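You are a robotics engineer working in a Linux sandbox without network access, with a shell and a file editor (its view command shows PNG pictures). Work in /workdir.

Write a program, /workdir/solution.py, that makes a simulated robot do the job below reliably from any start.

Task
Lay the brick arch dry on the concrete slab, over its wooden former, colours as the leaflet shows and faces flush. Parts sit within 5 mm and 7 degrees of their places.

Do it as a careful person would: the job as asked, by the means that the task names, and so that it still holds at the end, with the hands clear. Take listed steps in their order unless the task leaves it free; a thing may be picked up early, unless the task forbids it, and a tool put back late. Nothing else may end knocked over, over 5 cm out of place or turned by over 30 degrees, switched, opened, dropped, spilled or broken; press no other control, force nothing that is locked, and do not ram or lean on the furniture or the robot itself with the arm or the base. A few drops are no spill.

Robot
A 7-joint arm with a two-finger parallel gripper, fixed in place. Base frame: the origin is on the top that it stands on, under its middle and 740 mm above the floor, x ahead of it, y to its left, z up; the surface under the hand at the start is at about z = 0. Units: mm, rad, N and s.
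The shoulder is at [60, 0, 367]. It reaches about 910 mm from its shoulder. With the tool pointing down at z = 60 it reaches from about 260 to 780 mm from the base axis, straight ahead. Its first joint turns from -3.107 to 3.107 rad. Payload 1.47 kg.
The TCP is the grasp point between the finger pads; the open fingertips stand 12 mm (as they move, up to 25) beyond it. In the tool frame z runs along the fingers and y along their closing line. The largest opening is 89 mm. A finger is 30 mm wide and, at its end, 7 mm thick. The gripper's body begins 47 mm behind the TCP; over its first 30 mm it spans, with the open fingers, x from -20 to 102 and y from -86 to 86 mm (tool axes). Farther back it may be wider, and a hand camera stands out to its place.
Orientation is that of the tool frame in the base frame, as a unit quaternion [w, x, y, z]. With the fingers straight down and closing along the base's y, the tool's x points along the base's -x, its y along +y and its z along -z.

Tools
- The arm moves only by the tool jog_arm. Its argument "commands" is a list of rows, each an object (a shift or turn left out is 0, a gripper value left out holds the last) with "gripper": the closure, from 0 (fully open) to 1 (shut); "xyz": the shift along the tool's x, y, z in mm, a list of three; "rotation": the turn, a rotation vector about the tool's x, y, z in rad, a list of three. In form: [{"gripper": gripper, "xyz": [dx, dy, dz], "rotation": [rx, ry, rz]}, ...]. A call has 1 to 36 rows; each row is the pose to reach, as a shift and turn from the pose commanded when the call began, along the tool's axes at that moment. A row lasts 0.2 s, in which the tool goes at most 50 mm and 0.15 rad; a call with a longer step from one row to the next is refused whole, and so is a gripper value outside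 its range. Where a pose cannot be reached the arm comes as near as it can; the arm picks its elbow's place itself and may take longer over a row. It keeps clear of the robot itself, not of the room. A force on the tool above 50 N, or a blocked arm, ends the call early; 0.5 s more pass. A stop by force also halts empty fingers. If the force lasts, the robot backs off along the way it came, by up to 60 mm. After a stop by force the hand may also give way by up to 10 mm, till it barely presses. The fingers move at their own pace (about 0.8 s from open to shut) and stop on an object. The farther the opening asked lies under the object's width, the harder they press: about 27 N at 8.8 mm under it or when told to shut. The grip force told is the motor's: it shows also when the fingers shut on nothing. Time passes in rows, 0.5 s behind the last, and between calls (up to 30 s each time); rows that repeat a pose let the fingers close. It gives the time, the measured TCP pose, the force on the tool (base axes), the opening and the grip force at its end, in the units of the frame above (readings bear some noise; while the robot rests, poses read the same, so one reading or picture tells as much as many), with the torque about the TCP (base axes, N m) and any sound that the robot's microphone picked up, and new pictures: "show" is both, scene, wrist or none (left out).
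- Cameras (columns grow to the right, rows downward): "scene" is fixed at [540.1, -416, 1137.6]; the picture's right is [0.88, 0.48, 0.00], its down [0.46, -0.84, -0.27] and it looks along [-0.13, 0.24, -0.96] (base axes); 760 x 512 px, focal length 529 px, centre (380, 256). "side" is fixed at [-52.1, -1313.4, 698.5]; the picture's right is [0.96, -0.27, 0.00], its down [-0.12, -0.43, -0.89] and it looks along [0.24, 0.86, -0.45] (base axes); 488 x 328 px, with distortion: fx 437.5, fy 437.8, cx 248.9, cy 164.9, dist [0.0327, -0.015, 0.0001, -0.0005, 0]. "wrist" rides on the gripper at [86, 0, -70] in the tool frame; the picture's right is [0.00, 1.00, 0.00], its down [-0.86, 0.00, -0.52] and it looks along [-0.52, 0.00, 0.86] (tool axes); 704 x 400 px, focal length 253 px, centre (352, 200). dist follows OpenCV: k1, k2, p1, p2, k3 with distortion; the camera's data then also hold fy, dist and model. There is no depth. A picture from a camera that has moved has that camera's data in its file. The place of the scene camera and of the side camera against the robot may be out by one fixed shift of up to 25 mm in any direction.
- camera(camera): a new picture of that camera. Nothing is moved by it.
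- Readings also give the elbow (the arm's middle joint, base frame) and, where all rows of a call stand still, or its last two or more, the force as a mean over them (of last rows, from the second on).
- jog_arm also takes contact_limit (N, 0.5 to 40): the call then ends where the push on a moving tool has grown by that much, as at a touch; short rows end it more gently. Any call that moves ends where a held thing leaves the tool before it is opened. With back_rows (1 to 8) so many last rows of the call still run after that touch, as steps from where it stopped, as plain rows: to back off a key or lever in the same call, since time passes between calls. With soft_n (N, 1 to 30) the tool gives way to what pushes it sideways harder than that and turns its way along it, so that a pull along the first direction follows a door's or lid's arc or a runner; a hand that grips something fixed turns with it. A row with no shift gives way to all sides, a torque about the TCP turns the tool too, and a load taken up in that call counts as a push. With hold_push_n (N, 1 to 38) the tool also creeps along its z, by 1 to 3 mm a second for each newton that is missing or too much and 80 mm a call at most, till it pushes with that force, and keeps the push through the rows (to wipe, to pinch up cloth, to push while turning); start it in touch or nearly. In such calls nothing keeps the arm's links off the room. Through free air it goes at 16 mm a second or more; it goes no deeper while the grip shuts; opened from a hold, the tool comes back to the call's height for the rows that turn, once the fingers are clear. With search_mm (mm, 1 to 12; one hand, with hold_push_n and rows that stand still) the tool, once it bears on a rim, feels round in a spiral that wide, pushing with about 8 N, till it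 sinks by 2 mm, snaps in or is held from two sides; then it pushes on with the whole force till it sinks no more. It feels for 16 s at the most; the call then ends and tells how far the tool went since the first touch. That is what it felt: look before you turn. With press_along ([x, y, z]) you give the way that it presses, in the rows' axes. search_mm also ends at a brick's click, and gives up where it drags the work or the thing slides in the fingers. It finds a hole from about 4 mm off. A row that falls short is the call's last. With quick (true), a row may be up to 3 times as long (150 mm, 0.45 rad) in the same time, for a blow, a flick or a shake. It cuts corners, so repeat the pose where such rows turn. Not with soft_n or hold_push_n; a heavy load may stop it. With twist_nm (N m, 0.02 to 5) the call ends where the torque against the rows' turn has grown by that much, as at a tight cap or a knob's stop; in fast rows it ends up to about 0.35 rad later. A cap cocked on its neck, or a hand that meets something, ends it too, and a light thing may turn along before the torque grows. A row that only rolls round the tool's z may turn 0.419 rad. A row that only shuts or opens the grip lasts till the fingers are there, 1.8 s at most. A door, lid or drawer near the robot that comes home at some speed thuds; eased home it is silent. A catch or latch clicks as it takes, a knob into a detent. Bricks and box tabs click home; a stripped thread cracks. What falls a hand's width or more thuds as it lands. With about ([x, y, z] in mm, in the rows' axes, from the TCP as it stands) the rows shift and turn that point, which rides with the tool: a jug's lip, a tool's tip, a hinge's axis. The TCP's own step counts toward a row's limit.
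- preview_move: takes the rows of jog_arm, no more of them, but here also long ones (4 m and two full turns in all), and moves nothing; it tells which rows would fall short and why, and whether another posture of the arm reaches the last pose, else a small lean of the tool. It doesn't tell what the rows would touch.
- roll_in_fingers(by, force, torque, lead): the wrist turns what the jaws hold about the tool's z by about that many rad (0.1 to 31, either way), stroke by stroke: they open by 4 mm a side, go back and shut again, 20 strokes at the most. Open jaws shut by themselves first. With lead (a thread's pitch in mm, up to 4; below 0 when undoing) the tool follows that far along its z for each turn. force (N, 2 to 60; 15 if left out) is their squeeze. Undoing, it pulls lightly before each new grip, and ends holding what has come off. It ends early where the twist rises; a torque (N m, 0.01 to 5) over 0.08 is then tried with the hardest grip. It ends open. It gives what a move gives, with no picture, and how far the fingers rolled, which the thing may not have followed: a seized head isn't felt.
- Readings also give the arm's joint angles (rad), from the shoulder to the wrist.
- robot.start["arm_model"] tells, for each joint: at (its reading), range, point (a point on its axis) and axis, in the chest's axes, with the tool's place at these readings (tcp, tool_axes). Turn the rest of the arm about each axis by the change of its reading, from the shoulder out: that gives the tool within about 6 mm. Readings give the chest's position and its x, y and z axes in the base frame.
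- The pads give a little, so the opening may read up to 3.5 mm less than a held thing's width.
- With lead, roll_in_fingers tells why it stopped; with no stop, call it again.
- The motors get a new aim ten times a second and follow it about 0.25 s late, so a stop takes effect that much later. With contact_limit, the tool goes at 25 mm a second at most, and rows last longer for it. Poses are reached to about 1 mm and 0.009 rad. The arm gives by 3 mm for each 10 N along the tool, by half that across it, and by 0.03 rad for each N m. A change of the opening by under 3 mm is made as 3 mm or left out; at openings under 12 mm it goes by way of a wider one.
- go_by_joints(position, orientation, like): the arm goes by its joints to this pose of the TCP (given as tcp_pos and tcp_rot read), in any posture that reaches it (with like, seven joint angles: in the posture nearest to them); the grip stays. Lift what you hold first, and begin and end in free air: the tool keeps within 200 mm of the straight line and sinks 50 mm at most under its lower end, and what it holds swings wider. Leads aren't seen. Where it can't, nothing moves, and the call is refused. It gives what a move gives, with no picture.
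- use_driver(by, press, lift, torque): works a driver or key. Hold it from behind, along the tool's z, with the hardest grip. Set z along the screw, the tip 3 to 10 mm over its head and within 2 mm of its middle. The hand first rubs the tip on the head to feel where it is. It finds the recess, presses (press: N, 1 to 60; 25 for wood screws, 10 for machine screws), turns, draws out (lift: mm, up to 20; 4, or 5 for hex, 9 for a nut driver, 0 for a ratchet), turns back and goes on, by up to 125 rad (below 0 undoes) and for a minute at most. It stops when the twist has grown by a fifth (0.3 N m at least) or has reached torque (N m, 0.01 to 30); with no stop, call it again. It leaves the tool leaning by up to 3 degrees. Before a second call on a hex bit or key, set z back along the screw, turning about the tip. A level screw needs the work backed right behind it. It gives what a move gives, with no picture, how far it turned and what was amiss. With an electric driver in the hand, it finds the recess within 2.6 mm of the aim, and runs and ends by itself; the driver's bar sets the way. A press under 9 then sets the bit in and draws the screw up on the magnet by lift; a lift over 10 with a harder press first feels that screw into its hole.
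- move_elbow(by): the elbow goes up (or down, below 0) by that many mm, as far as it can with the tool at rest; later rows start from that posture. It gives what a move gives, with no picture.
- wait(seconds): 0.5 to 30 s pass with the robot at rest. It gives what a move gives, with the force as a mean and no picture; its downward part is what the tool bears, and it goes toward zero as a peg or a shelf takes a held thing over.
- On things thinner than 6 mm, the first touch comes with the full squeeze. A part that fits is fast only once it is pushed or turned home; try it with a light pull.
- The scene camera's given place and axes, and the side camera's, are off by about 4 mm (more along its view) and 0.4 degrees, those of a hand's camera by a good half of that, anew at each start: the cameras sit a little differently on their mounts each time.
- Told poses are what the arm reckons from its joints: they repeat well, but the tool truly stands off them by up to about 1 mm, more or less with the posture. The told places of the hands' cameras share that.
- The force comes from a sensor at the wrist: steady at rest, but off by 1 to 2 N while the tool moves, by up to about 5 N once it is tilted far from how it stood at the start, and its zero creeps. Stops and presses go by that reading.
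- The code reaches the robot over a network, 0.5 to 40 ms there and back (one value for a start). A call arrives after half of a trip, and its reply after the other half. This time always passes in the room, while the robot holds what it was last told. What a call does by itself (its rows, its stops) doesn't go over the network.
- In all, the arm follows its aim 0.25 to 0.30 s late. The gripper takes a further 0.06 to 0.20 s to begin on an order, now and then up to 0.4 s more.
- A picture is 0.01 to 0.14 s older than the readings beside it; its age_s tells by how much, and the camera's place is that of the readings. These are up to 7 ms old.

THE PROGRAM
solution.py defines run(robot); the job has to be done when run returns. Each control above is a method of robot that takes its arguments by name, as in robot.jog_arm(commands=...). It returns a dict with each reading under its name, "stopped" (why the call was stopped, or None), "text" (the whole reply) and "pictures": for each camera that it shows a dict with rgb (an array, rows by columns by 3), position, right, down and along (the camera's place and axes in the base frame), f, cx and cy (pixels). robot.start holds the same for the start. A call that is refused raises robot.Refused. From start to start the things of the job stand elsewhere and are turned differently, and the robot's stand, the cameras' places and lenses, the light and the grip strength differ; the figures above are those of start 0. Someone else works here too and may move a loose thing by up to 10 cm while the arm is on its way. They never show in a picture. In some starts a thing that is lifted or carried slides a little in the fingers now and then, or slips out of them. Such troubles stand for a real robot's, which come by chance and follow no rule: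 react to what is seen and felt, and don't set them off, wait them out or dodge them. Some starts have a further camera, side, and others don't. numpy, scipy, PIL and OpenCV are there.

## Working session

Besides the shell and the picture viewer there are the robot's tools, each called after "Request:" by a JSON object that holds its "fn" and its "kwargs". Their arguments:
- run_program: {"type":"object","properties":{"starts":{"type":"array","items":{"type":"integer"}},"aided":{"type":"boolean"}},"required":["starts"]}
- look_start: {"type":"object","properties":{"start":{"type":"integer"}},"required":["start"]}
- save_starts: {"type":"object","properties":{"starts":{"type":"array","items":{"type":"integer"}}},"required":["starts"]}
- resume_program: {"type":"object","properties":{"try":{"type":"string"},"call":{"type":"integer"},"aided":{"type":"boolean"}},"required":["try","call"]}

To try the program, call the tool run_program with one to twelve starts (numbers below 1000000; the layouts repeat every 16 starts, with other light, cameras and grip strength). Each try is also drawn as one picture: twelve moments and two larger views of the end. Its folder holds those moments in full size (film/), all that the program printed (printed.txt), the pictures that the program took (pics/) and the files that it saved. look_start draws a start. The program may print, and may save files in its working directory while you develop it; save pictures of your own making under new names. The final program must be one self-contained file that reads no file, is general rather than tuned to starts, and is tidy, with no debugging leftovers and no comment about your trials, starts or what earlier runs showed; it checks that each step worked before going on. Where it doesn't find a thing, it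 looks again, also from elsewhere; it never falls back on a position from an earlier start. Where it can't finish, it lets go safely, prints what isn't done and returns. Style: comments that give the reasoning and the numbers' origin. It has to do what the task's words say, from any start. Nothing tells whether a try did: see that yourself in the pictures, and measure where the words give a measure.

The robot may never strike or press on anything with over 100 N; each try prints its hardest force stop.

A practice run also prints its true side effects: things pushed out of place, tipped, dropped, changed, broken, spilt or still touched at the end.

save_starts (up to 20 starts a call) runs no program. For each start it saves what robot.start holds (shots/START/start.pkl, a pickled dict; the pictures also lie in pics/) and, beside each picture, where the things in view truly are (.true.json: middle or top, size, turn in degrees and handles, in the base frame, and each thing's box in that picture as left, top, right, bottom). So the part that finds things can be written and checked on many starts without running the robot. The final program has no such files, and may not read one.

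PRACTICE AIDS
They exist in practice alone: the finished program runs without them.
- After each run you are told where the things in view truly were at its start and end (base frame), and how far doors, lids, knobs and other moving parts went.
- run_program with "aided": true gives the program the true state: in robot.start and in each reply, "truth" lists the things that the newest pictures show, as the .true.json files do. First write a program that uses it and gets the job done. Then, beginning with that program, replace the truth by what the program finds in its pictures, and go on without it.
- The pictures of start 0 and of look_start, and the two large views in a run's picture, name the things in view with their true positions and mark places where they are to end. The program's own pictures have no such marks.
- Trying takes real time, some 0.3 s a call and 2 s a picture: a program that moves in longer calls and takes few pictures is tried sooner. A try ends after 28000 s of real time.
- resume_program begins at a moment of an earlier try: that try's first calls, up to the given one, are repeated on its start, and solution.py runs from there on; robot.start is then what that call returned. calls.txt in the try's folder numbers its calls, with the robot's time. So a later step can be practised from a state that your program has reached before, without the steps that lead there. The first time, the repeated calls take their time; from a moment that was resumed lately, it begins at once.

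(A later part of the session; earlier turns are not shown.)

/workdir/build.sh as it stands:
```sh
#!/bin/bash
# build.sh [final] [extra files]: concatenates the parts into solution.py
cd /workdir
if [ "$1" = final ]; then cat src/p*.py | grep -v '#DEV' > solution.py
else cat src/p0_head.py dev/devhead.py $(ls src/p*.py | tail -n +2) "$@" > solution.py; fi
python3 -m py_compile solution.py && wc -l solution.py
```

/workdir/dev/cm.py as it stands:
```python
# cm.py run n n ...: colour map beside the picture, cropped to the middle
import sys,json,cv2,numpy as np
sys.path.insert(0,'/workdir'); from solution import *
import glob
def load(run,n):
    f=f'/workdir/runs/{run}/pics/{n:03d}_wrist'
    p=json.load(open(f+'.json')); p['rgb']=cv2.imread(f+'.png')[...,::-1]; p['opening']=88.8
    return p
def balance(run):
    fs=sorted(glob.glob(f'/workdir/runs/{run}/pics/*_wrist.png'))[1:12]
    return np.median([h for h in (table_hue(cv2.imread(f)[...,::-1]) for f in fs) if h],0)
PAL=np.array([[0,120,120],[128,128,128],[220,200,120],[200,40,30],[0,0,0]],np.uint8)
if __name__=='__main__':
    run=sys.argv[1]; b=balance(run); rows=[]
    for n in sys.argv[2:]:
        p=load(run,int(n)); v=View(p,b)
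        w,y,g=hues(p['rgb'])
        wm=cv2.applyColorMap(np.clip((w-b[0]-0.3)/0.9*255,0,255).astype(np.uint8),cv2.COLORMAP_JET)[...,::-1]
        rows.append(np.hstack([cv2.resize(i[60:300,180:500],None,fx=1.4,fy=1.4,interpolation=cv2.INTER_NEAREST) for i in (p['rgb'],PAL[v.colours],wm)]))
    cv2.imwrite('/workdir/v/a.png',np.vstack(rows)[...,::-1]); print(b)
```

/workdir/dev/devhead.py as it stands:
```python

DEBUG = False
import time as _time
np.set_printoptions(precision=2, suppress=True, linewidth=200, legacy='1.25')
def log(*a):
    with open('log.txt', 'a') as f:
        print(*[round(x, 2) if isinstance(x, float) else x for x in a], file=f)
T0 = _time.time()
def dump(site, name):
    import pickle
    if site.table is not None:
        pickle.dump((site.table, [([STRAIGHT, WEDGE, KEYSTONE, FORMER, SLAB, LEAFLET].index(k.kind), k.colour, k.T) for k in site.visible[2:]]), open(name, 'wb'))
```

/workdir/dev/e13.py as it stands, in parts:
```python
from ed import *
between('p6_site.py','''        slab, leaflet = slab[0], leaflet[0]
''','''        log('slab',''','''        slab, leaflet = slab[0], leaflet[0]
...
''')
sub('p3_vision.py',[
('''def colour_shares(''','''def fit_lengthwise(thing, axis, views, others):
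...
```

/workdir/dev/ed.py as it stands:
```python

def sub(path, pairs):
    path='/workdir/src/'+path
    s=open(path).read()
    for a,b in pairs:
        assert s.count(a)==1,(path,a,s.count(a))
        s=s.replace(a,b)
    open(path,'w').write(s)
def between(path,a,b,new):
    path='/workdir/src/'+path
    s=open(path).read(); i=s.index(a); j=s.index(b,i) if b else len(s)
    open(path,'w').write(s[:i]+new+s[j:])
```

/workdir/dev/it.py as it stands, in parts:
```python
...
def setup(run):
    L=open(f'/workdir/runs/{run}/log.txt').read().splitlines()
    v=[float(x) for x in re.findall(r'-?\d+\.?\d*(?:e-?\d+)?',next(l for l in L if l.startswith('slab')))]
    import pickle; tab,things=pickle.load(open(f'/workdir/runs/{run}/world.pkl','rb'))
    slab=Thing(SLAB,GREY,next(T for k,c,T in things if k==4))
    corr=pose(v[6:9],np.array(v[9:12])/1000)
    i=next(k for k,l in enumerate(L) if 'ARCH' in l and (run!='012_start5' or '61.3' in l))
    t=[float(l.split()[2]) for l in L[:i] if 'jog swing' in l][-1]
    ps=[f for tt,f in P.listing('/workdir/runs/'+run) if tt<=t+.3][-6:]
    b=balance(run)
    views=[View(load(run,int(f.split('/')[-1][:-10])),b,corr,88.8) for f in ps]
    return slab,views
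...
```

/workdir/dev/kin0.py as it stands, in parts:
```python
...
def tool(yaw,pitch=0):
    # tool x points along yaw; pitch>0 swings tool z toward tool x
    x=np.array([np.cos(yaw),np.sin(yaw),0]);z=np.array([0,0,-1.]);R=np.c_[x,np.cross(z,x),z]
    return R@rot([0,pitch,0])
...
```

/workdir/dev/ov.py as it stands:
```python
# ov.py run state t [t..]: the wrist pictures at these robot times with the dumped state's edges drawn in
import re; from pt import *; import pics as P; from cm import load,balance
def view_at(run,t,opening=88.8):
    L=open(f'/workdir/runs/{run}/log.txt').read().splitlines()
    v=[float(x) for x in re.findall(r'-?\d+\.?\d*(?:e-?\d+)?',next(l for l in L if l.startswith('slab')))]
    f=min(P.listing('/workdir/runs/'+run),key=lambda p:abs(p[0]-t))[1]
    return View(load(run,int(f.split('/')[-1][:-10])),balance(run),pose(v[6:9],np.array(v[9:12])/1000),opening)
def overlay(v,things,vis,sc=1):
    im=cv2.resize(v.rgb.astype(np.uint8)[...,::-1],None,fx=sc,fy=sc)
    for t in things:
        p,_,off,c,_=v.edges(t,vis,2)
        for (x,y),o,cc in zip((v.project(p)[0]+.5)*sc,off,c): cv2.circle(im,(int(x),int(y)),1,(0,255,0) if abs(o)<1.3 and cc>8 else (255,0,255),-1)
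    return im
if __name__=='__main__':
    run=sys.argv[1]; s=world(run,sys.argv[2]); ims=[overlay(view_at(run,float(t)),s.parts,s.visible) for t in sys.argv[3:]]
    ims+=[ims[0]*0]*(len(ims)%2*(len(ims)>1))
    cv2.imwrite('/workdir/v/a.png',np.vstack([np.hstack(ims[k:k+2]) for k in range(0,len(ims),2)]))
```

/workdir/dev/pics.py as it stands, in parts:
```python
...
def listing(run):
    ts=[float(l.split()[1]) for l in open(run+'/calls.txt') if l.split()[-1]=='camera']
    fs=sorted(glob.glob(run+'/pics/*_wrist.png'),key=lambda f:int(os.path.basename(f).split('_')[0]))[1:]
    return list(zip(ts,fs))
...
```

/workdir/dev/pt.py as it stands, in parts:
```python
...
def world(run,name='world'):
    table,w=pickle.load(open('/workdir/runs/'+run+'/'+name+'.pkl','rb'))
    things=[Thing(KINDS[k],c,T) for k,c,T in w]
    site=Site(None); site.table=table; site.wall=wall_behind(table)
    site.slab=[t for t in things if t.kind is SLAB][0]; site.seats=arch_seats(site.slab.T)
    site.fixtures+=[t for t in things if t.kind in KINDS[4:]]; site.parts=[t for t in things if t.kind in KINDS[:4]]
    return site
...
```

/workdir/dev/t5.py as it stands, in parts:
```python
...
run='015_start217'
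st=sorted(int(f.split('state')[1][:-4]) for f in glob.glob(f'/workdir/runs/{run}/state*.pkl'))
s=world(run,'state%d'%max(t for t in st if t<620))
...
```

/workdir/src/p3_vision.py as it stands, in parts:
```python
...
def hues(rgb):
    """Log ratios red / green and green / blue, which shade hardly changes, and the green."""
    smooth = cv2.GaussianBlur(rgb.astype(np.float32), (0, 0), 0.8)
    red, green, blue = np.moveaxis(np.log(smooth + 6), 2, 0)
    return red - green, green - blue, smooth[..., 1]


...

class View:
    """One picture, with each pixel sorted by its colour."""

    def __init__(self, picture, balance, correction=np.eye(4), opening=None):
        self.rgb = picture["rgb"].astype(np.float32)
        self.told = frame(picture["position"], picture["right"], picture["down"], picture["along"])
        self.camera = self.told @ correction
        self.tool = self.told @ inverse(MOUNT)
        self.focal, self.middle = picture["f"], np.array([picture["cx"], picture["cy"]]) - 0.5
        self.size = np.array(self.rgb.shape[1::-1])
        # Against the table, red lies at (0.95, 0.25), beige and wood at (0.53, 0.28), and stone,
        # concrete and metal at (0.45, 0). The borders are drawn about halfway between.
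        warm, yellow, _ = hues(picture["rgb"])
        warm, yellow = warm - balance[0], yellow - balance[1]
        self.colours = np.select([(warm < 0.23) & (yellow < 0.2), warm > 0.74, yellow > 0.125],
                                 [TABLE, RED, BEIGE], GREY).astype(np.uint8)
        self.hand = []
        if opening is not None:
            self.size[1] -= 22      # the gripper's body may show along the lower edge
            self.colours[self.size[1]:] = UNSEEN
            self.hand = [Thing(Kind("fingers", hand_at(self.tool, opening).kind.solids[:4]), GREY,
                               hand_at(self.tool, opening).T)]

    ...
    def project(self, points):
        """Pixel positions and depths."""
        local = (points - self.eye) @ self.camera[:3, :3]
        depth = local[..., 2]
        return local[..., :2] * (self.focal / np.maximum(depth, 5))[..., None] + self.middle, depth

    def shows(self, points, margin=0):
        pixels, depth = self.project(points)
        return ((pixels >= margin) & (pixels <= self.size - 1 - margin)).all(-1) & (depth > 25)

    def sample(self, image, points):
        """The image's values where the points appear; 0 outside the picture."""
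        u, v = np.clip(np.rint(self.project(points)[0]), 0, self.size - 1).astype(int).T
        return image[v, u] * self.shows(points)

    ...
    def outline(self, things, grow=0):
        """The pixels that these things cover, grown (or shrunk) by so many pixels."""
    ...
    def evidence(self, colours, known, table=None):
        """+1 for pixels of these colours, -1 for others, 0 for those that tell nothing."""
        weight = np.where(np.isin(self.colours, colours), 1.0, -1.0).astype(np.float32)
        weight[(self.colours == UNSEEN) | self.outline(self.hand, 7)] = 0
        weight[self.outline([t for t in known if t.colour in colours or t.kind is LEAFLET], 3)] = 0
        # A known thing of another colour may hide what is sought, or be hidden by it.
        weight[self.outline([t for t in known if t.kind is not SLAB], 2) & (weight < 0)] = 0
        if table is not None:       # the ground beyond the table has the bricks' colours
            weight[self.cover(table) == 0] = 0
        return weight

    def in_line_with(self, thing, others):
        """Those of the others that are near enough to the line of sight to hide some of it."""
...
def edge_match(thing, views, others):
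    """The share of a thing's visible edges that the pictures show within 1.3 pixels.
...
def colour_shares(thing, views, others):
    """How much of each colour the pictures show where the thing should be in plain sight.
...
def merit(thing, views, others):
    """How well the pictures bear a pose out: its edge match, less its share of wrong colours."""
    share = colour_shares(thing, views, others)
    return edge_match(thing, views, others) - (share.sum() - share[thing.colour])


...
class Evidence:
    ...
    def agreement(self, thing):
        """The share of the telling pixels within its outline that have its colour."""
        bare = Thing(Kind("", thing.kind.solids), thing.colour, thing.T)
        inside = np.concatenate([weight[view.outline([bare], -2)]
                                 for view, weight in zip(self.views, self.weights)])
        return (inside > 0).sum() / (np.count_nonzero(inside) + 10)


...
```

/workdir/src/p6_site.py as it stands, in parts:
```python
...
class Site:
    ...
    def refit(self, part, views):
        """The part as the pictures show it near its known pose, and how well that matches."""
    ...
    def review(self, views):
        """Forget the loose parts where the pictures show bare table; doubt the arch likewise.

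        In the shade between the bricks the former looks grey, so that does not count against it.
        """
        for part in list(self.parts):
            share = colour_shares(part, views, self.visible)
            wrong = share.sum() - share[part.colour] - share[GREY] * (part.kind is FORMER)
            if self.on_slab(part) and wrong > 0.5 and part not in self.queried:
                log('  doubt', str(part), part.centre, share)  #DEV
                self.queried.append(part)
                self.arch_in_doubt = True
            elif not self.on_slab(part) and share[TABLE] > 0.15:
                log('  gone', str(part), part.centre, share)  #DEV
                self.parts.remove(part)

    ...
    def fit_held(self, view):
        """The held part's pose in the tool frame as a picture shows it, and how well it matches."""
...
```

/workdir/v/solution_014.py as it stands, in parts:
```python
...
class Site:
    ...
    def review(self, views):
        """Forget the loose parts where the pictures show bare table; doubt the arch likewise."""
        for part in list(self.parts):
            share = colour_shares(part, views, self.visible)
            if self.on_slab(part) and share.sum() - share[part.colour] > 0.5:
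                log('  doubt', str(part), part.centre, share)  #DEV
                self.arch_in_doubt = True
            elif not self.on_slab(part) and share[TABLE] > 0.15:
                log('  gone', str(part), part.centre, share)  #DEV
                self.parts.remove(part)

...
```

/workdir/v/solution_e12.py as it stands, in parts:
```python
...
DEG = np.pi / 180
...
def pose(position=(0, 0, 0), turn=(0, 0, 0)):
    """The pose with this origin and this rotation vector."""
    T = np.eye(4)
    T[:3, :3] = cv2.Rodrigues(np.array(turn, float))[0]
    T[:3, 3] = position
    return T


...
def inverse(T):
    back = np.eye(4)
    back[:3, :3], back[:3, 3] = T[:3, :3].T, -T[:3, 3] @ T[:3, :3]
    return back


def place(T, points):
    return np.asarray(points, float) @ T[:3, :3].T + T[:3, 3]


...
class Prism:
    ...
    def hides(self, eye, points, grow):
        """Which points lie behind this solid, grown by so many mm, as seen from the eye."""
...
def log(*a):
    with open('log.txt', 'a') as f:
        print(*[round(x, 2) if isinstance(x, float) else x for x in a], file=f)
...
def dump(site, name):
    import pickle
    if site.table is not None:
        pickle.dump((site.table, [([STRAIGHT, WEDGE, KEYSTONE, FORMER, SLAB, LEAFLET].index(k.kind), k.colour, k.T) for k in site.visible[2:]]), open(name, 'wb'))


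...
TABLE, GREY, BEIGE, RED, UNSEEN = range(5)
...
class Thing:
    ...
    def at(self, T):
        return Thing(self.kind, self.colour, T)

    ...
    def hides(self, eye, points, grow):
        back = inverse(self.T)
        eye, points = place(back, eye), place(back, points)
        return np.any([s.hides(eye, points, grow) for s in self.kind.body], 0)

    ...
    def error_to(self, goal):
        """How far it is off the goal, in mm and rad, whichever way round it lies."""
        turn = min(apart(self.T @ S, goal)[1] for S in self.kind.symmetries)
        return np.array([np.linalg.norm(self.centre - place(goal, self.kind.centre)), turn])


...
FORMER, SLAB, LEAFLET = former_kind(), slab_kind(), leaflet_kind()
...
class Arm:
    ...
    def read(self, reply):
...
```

View /workdir/v/a.png

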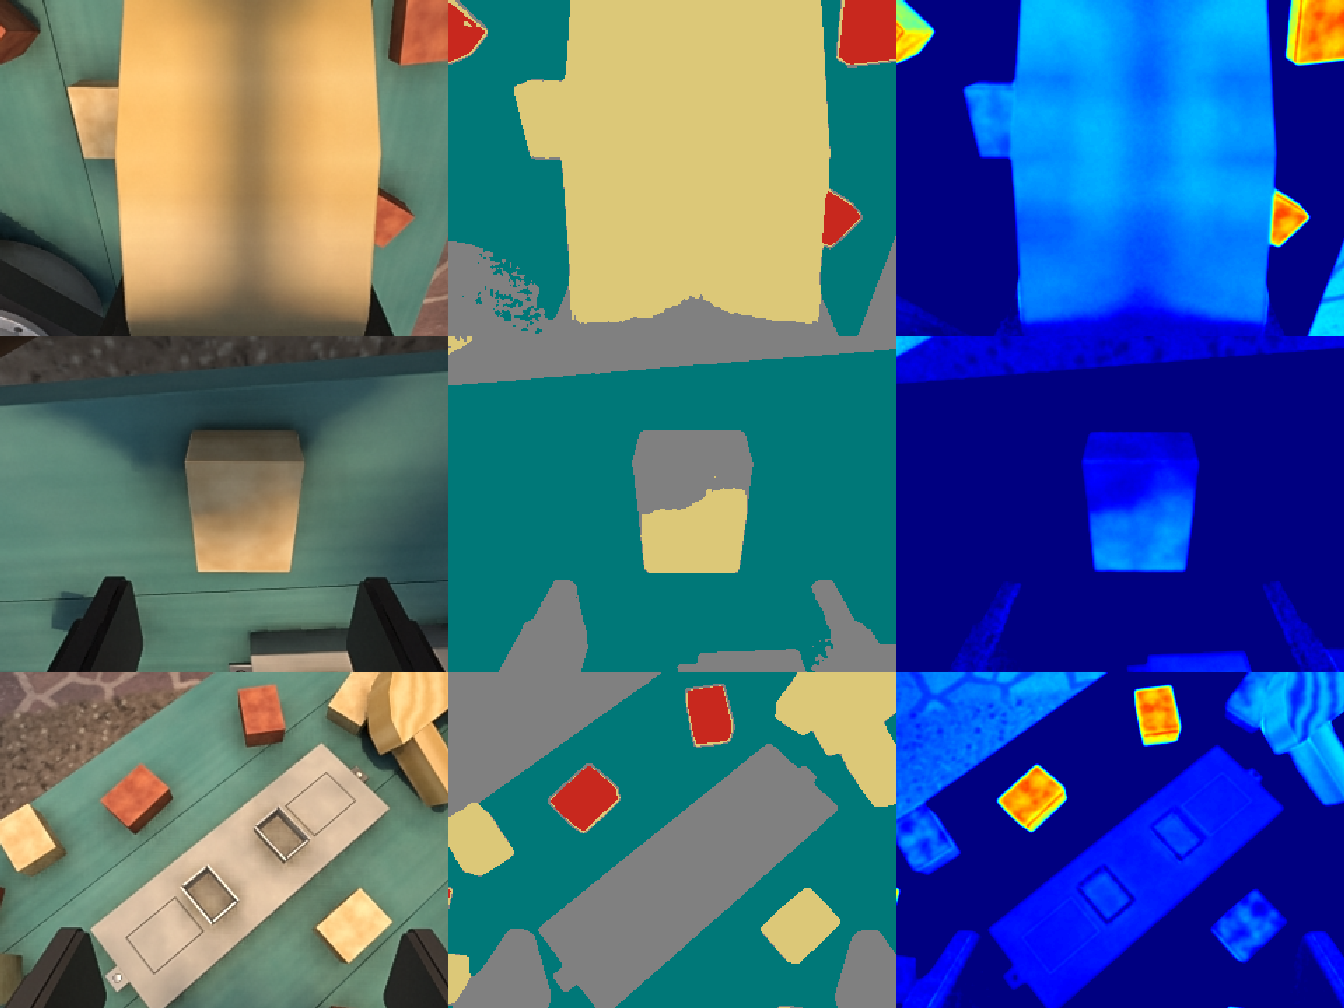

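```bash
cd /workdir/dev; cat > hue.py <<'E'
# hue.py: yellow (against the table) vs brightness for beige parts, keystone and slab over many tries
import sys,glob,os,re,numpy as np,cv2
from ov import *
import matplotlib
E
python3 -c "import matplotlib" ; cat > hue.py <<'E'
import sys,glob,os,re,numpy as np,cv2,pickle
from ov import *
out={}
for run in [os.path.basename(r) for a in sys.argv[1:] for r in sorted(glob.glob('/workdir/runs/'+a))]:
    if not os.path.exists(f'/workdir/runs/{run}/world.pkl'): continue
    ts=sorted(int(f.split('state')[-1][:-4]) for f in glob.glob(f'/workdir/runs/{run}/state*.pkl'))
    L=open(f'/workdir/runs/{run}/log.txt').read().splitlines()
    v=[float(x) for x in re.findall(r'-?\d+\.?\d*(?:e-?\d+)?',next(l for l in L if l.startswith('slab')))]
    b=balance(run); lst=P.listing('/workdir/runs/'+run); D={k:[] for k in ('beige','key','slab','table','red')}
    for t0 in ts[:16]:
        s=world(run,f'state{t0}')
        t,f=next(((t,f) for t,f in lst if t>t0),(0,0))
        if not f: continue
        p=load(run,int(f.split('/')[-1][:-10])); vw=View(p,b,pose(v[6:9],np.array(v[9:12])/1000),68)
        w,y,g=hues(p['rgb']); img=np.dstack([w-b[0],y-b[1],g])
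        for th in s.parts+[s.slab]:
            skin=place(th.T,th.kind.skin)
            if not vw.shows(skin).any() or edge_match(th,[vw],s.visible)<0.7: continue
            plain=vw.outline([th],-4)&~vw.outline(vw.hand,12)
            pts=skin[vw.sample(plain,skin)&~th.hides(vw.eye,skin,-0.2)]
            for o in vw.in_line_with(th,s.visible): pts=pts[~o.hides(vw.eye,pts,5)]
            if len(pts):
                u,vv=np.rint(vw.project(pts)[0]).astype(int).T
                D['slab' if th.kind is SLAB else {BEIGE:'beige',GREY:'key',RED:'red'}[th.colour]].append(img[vv,u])
        D['table'].append(img[(vw.colours==TABLE)&~vw.outline(vw.hand,12)][::150])
    out[run]={k:np.vstack(x) if x else np.zeros((0,3)) for k,x in D.items()}
pickle.dump(out,open('/workdir/v/hue.pkl','wb'))
E
time python3 hue.py '018*' '017*' '016*' '015*' 2>&1 | tail -3
cat > hue2.py <<'E'
import pickle,numpy as np,cv2,sys
out=pickle.load(open('/workdir/v/hue.pkl','rb')); ims=[]
ch=int(sys.argv[1]); lo,hi=[(-.3,1.3),(-.4,.5)][ch]
for run,D in out.items():
    im=np.full((200,200,3),255,np.uint8)
    for k,c in (('table',(160,160,0)),('slab',(150,150,150)),('red',(0,0,255)),('key',(0,0,0)),('beige',(0,170,255))):
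        d=D[k]; d=d[::max(1,len(d)//1500)]
        if k=='red' and ch: continue
        x=np.clip(d[:,2]/255*199,0,199).astype(int); y=np.clip((hi-d[:,ch])/(hi-lo)*199,0,199).astype(int); im[y,x]=c
    for th in ([.23,.74],[.125,0])[ch]: im[int((hi-th)/(hi-lo)*199),::3]=(255,0,0)
    cv2.putText(im,run[9:],(2,12),0,.4,(0,0,0)); im[:,0]=0; im[0]=0; ims.append(im)
ims+=[ims[0]*0]*(-len(ims)%8)
cv2.imwrite('/workdir/v/a.png',np.vstack([np.hstack(ims[k:k+8]) for k in range(0,len(ims),8)]))
E
python3 hue2.py 1
```

```text
Traceback (most recent call last):
  File "<string>", line 1, in <module>
    import matplotlib
ModuleNotFoundError: No module named 'matplotlib'

real	0m42.253s
user	0m38.722s
sys	0m2.689s
```

View /workdir/v/a.png

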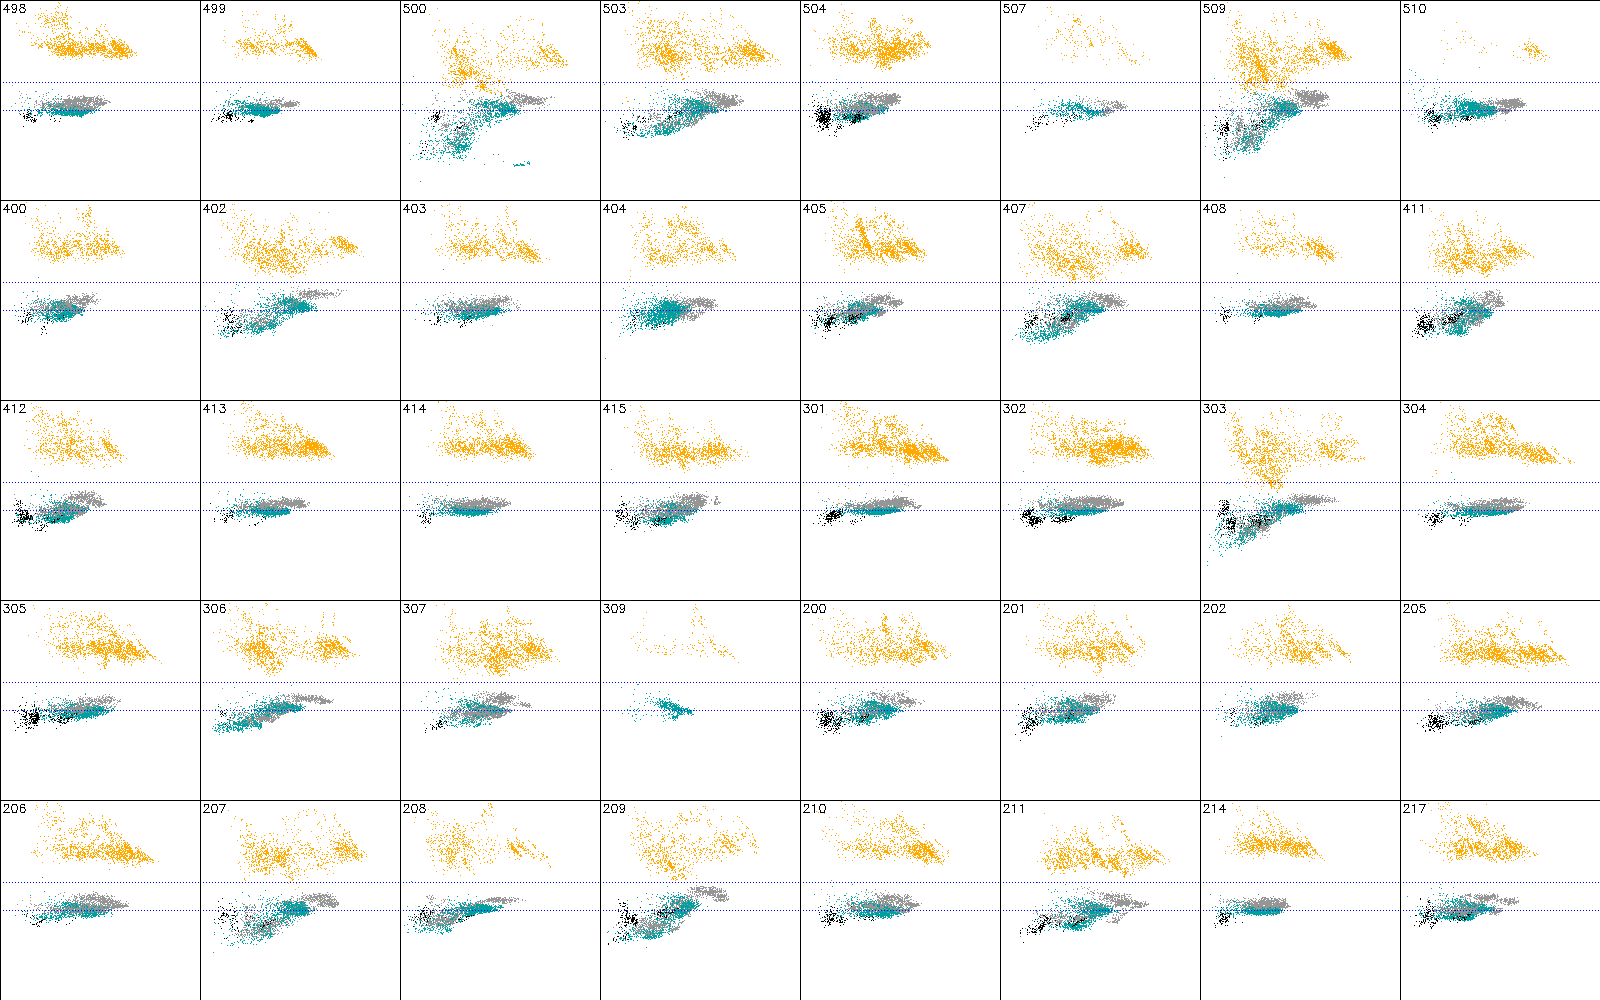

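```bash
cd /workdir/dev; python3 hue2.py 0
```

```text
(no output)
```

View /workdir/v/a.png

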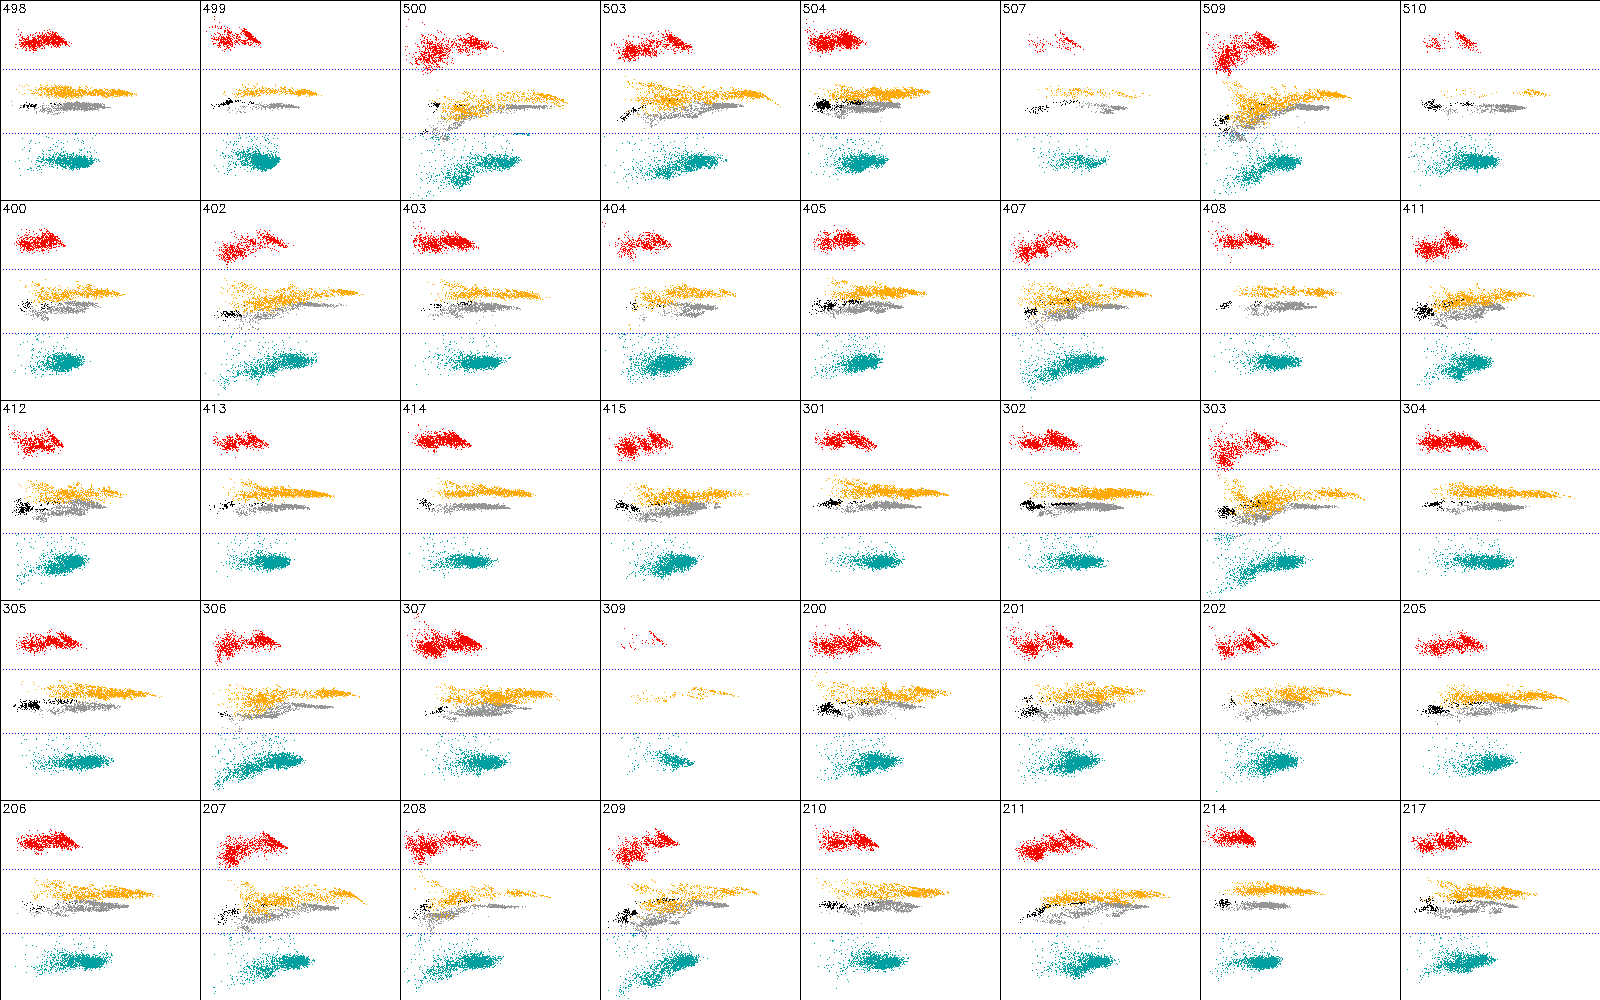

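```bash
cd /workdir/dev; cat > hue3.py <<'E'
import pickle,numpy as np,cv2,sys,glob
from cm import *
out=pickle.load(open('/workdir/v/hue.pkl','rb')); tot={}
for run,D in out.items():
    fs=sorted(glob.glob(f'/workdir/runs/{run}/pics/*_wrist.png'))[1:12]; b=balance(run)
    px=np.vstack([np.dstack(hues(cv2.imread(f)[...,::-1]))[::3,::3].reshape(-1,3) for f in fs])
    px=px[(px[:,0]<-0.08)&(px[:,1]<0.3)&(px[:,2]>30)]; px=px[np.argsort(px[:,2])]
    n=len(px); pts=np.array([np.median(px[int(a*n):int(c*n)],0) for a,c in ((0,.1),(.1,.3),(.3,.7),(.7,1))]); pts[:,:2]-=b
    line=run[9:]+' '+' '.join('%d:%.2f,%.2f'%(p[2],p[0],p[1]) for p in pts)
    for wgt,alb in ((0,1),(.5,1.25),(.7,1.25),(.5,1.5),(1,1.25)):
        errs=[]
        for k,c in (('table',TABLE),('slab',GREY),('key',GREY),('beige',BEIGE),('red',RED)):
            d=D[k]
            w,y=(d[:,i]-wgt*np.interp(d[:,2]/alb,pts[:,2],pts[:,i]) for i in (0,1))
            cl=np.select([(w<0.23)&(y<0.2),w>0.74,y>0.125],[TABLE,RED,BEIGE],GREY)
            errs.append((cl!=c).mean()*100 if len(d) else 0)
        tot.setdefault((wgt,alb),[]).append(errs)
    if max(tot[0,1][-1])>1 or max(tot[.5,1.25][-1])>1: print(line,np.round(tot[0,1][-1]),np.round(tot[.5,1.25][-1]),np.round(tot[1,1.25][-1]))
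for k,v in tot.items(): print(k,np.mean(v,0).round(2),np.max(v,0).round(1))
E
python3 hue3.py
```

```text
500 69:-0.04,-0.09 102:-0.02,-0.04 124:-0.00,0.00 140:0.00,0.00 [ 0.  5.  7. 10.  1.] [1. 4. 0. 3. 0.] [3. 5. 0. 1. 0.]
509 65:-0.04,-0.07 89:-0.03,-0.04 104:-0.01,-0.00 117:0.00,0.00 [0. 8. 1. 6. 3.] [1. 6. 0. 1. 1.] [2. 4. 0. 0. 0.]
510 69:0.05,0.01 91:0.01,0.01 105:-0.00,-0.00 116:-0.00,-0.00 [0. 2. 0. 0. 0.] [0. 2. 0. 0. 0.] [0. 2. 0. 0. 0.]
404 41:0.31,-0.04 78:0.01,0.01 96:-0.01,-0.00 108:-0.01,-0.00 [0. 0. 0. 0. 0.] [ 0.  2.  0.  0. 10.] [ 0.  2. 71.  0. 63.]
303 57:-0.05,-0.07 84:-0.02,-0.02 99:-0.00,-0.00 112:0.01,0.01 [0. 1. 0. 4. 1.] [1. 0. 0. 1. 0.] [2. 0. 0. 0. 0.]
209 43:0.17,-0.09 79:-0.03,-0.02 97:-0.01,0.00 110:0.01,0.01 [0. 0. 0. 0. 0.] [ 0. 10.  1.  0.  9.] [ 0. 23. 59.  0. 43.]
(0, 1) [0.   0.43 0.19 0.54 0.13] [ 0.   7.5  6.7 10.3  3.3]
(0.5, 1.25) [0.14 0.63 0.03 0.15 0.49] [ 1.3 10.1  1.3  2.6  9.6]
(0.7, 1.25) [0.2  0.75 1.31 0.09 1.47] [ 1.9 15.8 34.3  1.3 33.9]
(0.5, 1.5) [0.2  0.73 0.03 0.08 0.51] [ 3.6 13.6  1.3  1.3 10. ]
(1, 1.25) [0.29 0.97 3.27 0.06 2.67] [ 3.3 22.9 71.4  0.6 63. ]
```

```bash
cd /workdir/dev; cat > hue4.py <<'E'
import pickle,numpy as np,itertools
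out=pickle.load(open('/workdir/v/hue.pkl','rb'))
def rate(keys_pos,keys_neg,f):
    e=[]
    for D in out.values():
        e.append([(~f(D[k])).mean() if len(D[k])>30 else 0 for k in keys_pos]+[f(D[k]).mean() if len(D[k])>30 else 0 for k in keys_neg])
    return np.array(e)*100
def show(name,pos,neg,cands,f):
    res=[]
    for c in cands:
        e=rate(pos,neg,lambda d:f(d,*c)); res.append((np.sqrt((e**2).mean()),c,e.mean(0).round(2),e.max(0).round(1)))
    print(name); [print('  ',round(r[0],2),np.round(r[1],3),r[2],r[3]) for r in [res[0]]+sorted(res,key=lambda r:r[0])[:4]]
show('beige',['beige'],['slab','key'],[(0,.125)]+list(itertools.product(np.arange(0,1.01,.1),np.arange(.08,.2,.01))),lambda d,k,t:d[:,1]-k*(d[:,0]-.48)>t)
show('table',['table'],['slab','key','beige'],[(0,.23)]+list(itertools.product(np.arange(0,1.01,.2),np.arange(.14,.3,.02))),lambda d,k,t:(d[:,0]-k*np.minimum(d[:,1],0)<t)&(d[:,1]<.2))
show('red',['red'],['beige','key'],[(0,.74)]+list(itertools.product(np.arange(0,1.01,.2),np.arange(.64,.82,.02))),lambda d,k,t:d[:,0]-k*(d[:,1]-.27)>t)
E
python3 hue4.py
```

```text
beige
   1.16 [0.    0.125] [0.54 0.04 0.  ] [10.3  1.   0. ]
   0.28 [0.2  0.11] [0.11 0.08 0.  ] [2.2 1.  0. ]
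   0.31 [0.3  0.11] [0.07 0.19 0.  ] [1.6 2.  0. ]
   0.34 [0.3  0.12] [0.14 0.12 0.  ] [2.6 1.7 0. ]
   0.37 [0.4  0.11] [0.04 0.28 0.  ] [0.7 2.4 0. ]
table
   0.91 [0.   0.23] [0.   0.39 0.19 0.  ] [0.  7.5 6.7 0. ]
   0.61 [0.6  0.22] [0.54 0.16 0.   0.  ] [5.8 2.3 0.  0. ]
   0.62 [0.8  0.22] [0.58 0.12 0.   0.  ] [6.1 1.8 0.  0. ]
   0.63 [1.   0.24] [0.41 0.19 0.   0.  ] [5.9 2.7 0.  0. ]
   0.64 [0.4  0.22] [0.48 0.23 0.   0.  ] [5.3 3.6 0.  0. ]
red
   0.33 [0.   0.74] [0.13 0.   0.  ] [3.3 0.  0. ]
   0.0 [0.2  0.66] [0. 0. 0.] [0. 0. 0.]
   0.0 [0.2  0.68] [0. 0. 0.] [0. 0. 0.]
   0.0 [0.2 0.7] [0. 0. 0.] [0. 0. 0.]
   0.0 [0.4  0.68] [0. 0. 0.] [0. 0. 0.]
```

```bash
cd /workdir/dev; cat > e14.py <<'E'
from ed import *
sub('p3_vision.py',[('''        # concrete and metal at (0.45, 0). The borders are drawn about halfway between.
''','''        # concrete and metal at (0.45, 0). The borders are drawn about halfway between, and
        # slanted, because shade may be bluish and then lowers both hues by up to 0.2.
'''),('''        self.colours = np.select([(warm < 0.23) & (yellow < 0.2), warm > 0.74, yellow > 0.125],
                                 [TABLE, RED, BEIGE], GREY).astype(np.uint8)
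''','''        borders = [(warm < 0.23 + 0.6 * np.minimum(yellow, 0)) & (yellow < 0.2),
                   warm > 0.65 + 0.3 * yellow, yellow > 0.3 * warm - 0.03]
        self.colours = np.select(borders, [TABLE, RED, BEIGE], GREY).astype(np.uint8)
''')])
E
python3 e14.py; cd ..; ./build.sh; cd dev; python3 cm.py 018_start500 85 332 88; grep -n "held \[-3.24" -B6 ../runs/018_start500/log.txt | cut -c1-130
```

```text
2155 solution.py
[-0.3   0.13]
50-    jog 103.2 5 [ 242.8 -251.5   72.2] err [ 0.27  0.74 -0.26] 5.15 F [0.  0.1 0.3] w 62.7 elb 3 
51-    jog 104.6 1 [ 242.7 -251.4   72.5] err [0.03 0.47 0.17] 2.85 F [-0.2  0.5  2.1] w 44.0 elb 3 
52-    jog 106.5 7 [ 242.6 -252.1  122.7] err [0.07 0.14 0.24] 5.34 F [ 0.   0.  -3.6] w 44.0 elb 2 
53-    jog 108.0 4 [ 242.7 -252.5  197.8] err [ 0.13 -0.33  0.22] 2.67 F [ 0.1  0.  -3.4] w 44.0 elb 2 
54-    jog swing 109.6 [ 360.6 -153.4  275.1] err [0.24 1.07 0.11] 4.88 jerr 0.01 w 44.0 
55-    jog swing 111.2 [425.9  -6.  277.5] err [ 0.03  0.6  -0.04] 1.91 jerr 0.0 w 44.0 
56:  held [-3.24  0.1   1.57] [ 0.02 20.77 -0.05] match 0.59
```

View /workdir/v/a.png

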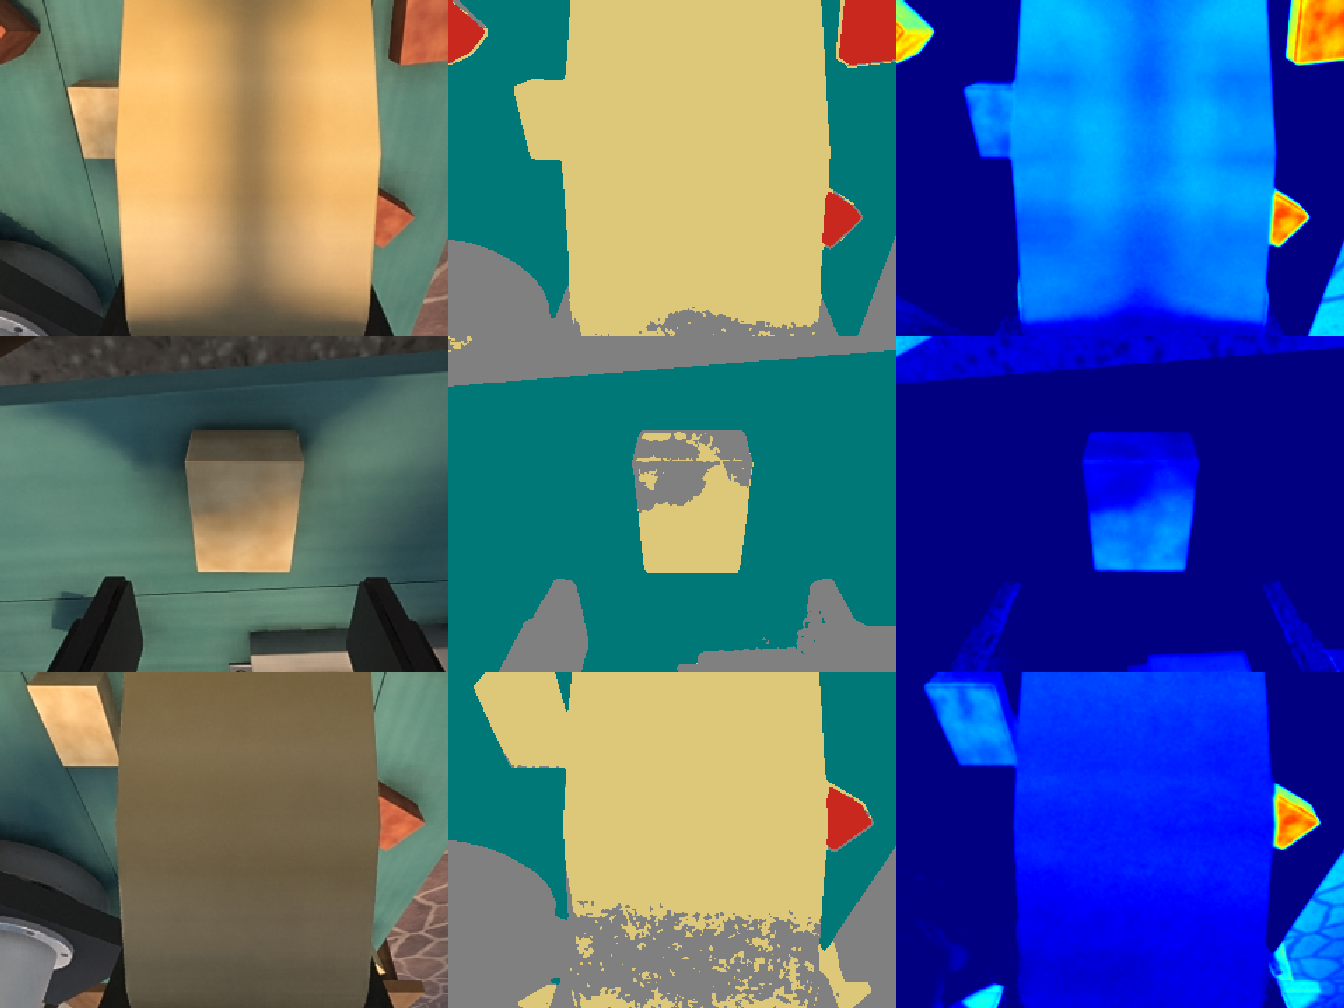

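```bash
cd /workdir/dev; cat > hue5.py <<'E'
import pickle,numpy as np,itertools
out=pickle.load(open('/workdir/v/hue.pkl','rb'))
for wmax,band in ((0,0),(.38,.07),(.40,.07),(.42,.07),(.40,.05),(.40,.09)):
    e=[]
    for D in out.values():
        r=[]
        for k,c in (('slab',1),('key',1),('beige',2)):
            d=D[k]; w,y=d[:,0],d[:,1]
            cl=np.select([(w<0.23+.6*np.minimum(y,0))&(y<.2),w>.65+.3*y,y>.3*w-.03,(y>.3*w-.03-band)&(w<wmax)],[0,3,2,4],1)
            r+=[((cl!=c)&(cl!=4)).mean(),(cl==4).mean()] if len(d)>30 else [0,0]
        e.append(r)
    e=np.array(e)*100; print(wmax,band,e.mean(0).round(2),e.max(0).round(1))
E
python3 hue5.py; python3 - <<'E'
from cm import *
b=balance('018_start500')
for n,sl in ((332,np.s_[140:170,325:385]),(88,np.s_[240:295,290:430])):
    w,y,g=hues(load('018_start500',n)['rgb']); print([np.percentile((a)[sl],[5,50,95]).round(2) for a in (w-b[0],y-b[1],g)])
E
```

```text
0 0 [0.32 0.   0.   0.   0.1  0.  ] [3.8 0.  0.  0.  2.  0. ]
0.38 0.07 [0.32 1.42 0.   0.56 0.09 0.  ] [3.8 4.9 0.  7.1 2.  0.1]
0.4 0.07 [0.32 2.29 0.   0.72 0.08 0.02] [3.8 7.8 0.  9.1 1.5 0.5]
0.42 0.07 [0.32 3.94 0.   0.84 0.04 0.05] [ 3.8 11.8  0.  10.2  0.6  1.4]
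0.4 0.05 [0.32 0.64 0.   0.27 0.08 0.02] [3.8 3.5 0.  3.1 1.5 0.5]
0.4 0.09 [0.32 5.71 0.   1.46 0.07 0.02] [ 3.8 16.4  0.  16.2  1.5  0.5]
[array([0.37, 0.4 , 0.44]), array([0.06, 0.08, 0.12]), array([ 71.81, 110.51, 121.39])]
[array([0.37, 0.39, 0.4 ]), array([0.07, 0.08, 0.09]), array([79.97, 88.55, 97.62])]
```

```bash
cd /workdir/dev; cat > e15.py <<'E'
from ed import *
sub('p3_vision.py',[('''class View:
    """One picture''','''def wrongness(colours):
    """How much each colour counts against a thing of these colours; shaded beige may look grey."""
    against = 1.0 - np.isin(np.arange(UNSEEN), colours)
    against[GREY] *= 0.3 if BEIGE in colours else 1
    return against


class View:
    """One picture'''),
('''        """+1 for pixels of these colours, -1 for others, 0 for those that tell nothing."""
        weight = np.where(np.isin(self.colours, colours), 1.0, -1.0).astype(np.float32)
        weight[(self.colours == UNSEEN) | self.outline(self.hand, 7)] = 0
''','''        """+1 for pixels of these colours, down to -1 for others, 0 for those that tell nothing."""
        against = wrongness(colours)
        weight = np.r_[(against == 0) - against, 0].astype(np.float32)[self.colours]
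        weight[self.outline(self.hand, 7)] = 0
'''),
('''    return edge_match(thing, views, others) - (share.sum() - share[thing.colour])
''','''    return edge_match(thing, views, others) - share @ wrongness([thing.colour])
'''),
('''(np.count_nonzero(inside) + 10)''','''(abs(inside).sum() + 10)''')])
sub('p6_site.py',[('''        """Forget the loose parts where the pictures show bare table; doubt the arch likewise.

        In the shade between the bricks the former looks grey, so that does not count against it.
        """
''','''        """Forget the loose parts where the pictures show bare table; doubt the arch likewise."""
'''),('''            wrong = share.sum() - share[part.colour] - share[GREY] * (part.kind is FORMER)
''','''            wrong = share @ wrongness([part.colour])
''')])
E
python3 e15.py; cd ..; ./build.sh; cd dev; cat > t11.py <<'E'
# held former in 018_start500: the fit that was taken for a 20 degree turn
from ov import *
run='018_start500'; s=world(run,'world')
f=[p for p in s.parts if p.kind is FORMER][0]
v0=view_at(run,99,62.7); f=s.refit(f,[v0])[0]; s.parts=[p for p in s.parts if p.kind is not FORMER]
v=view_at(run,111,44)
# tool at the grip: hover pose + 80
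T=v0.tool@pose(Z*80)
s.held=f.at(inverse(T)@f.T)
class A: pass
for t in (111,114,118):
    v=view_at(run,t,44); s.arm=A(); s.arm.tool=v.tool
    h,m=s.fit_held(v); e=s.held.at(v.tool@s.held.T)
    print(t,h.error_to(s.held.T)/[1,DEG],m,merit(e,[v],s.parts),edge_match(e,[v],s.parts),colour_shares(e,[v],s.parts))
v=view_at(run,111,44); e=s.held.at(v.tool@s.held.T); h,m=s.fit_held(v)
cv2.imwrite('/workdir/v/a.png',np.hstack([overlay(v,[e],s.parts),overlay(v,[h.at(v.tool@h.T)],s.parts)]))
E
python3 t11.py
```

```text
2160 solution.py
111 [0.8  0.12] 0.8627813234800134 0.7027972027972028 0.8181818181818182 [0.   0.38 0.58 0.  ]
114 [1.56 0.15] 0.807050889025138 0.6739427239427239 0.8008658008658008 [0.   0.42 0.54 0.  ]
118 [1.15 0.23] 0.811022311022311 0.7230019980019979 0.8441558441558441 [0.   0.4  0.56 0.  ]
```

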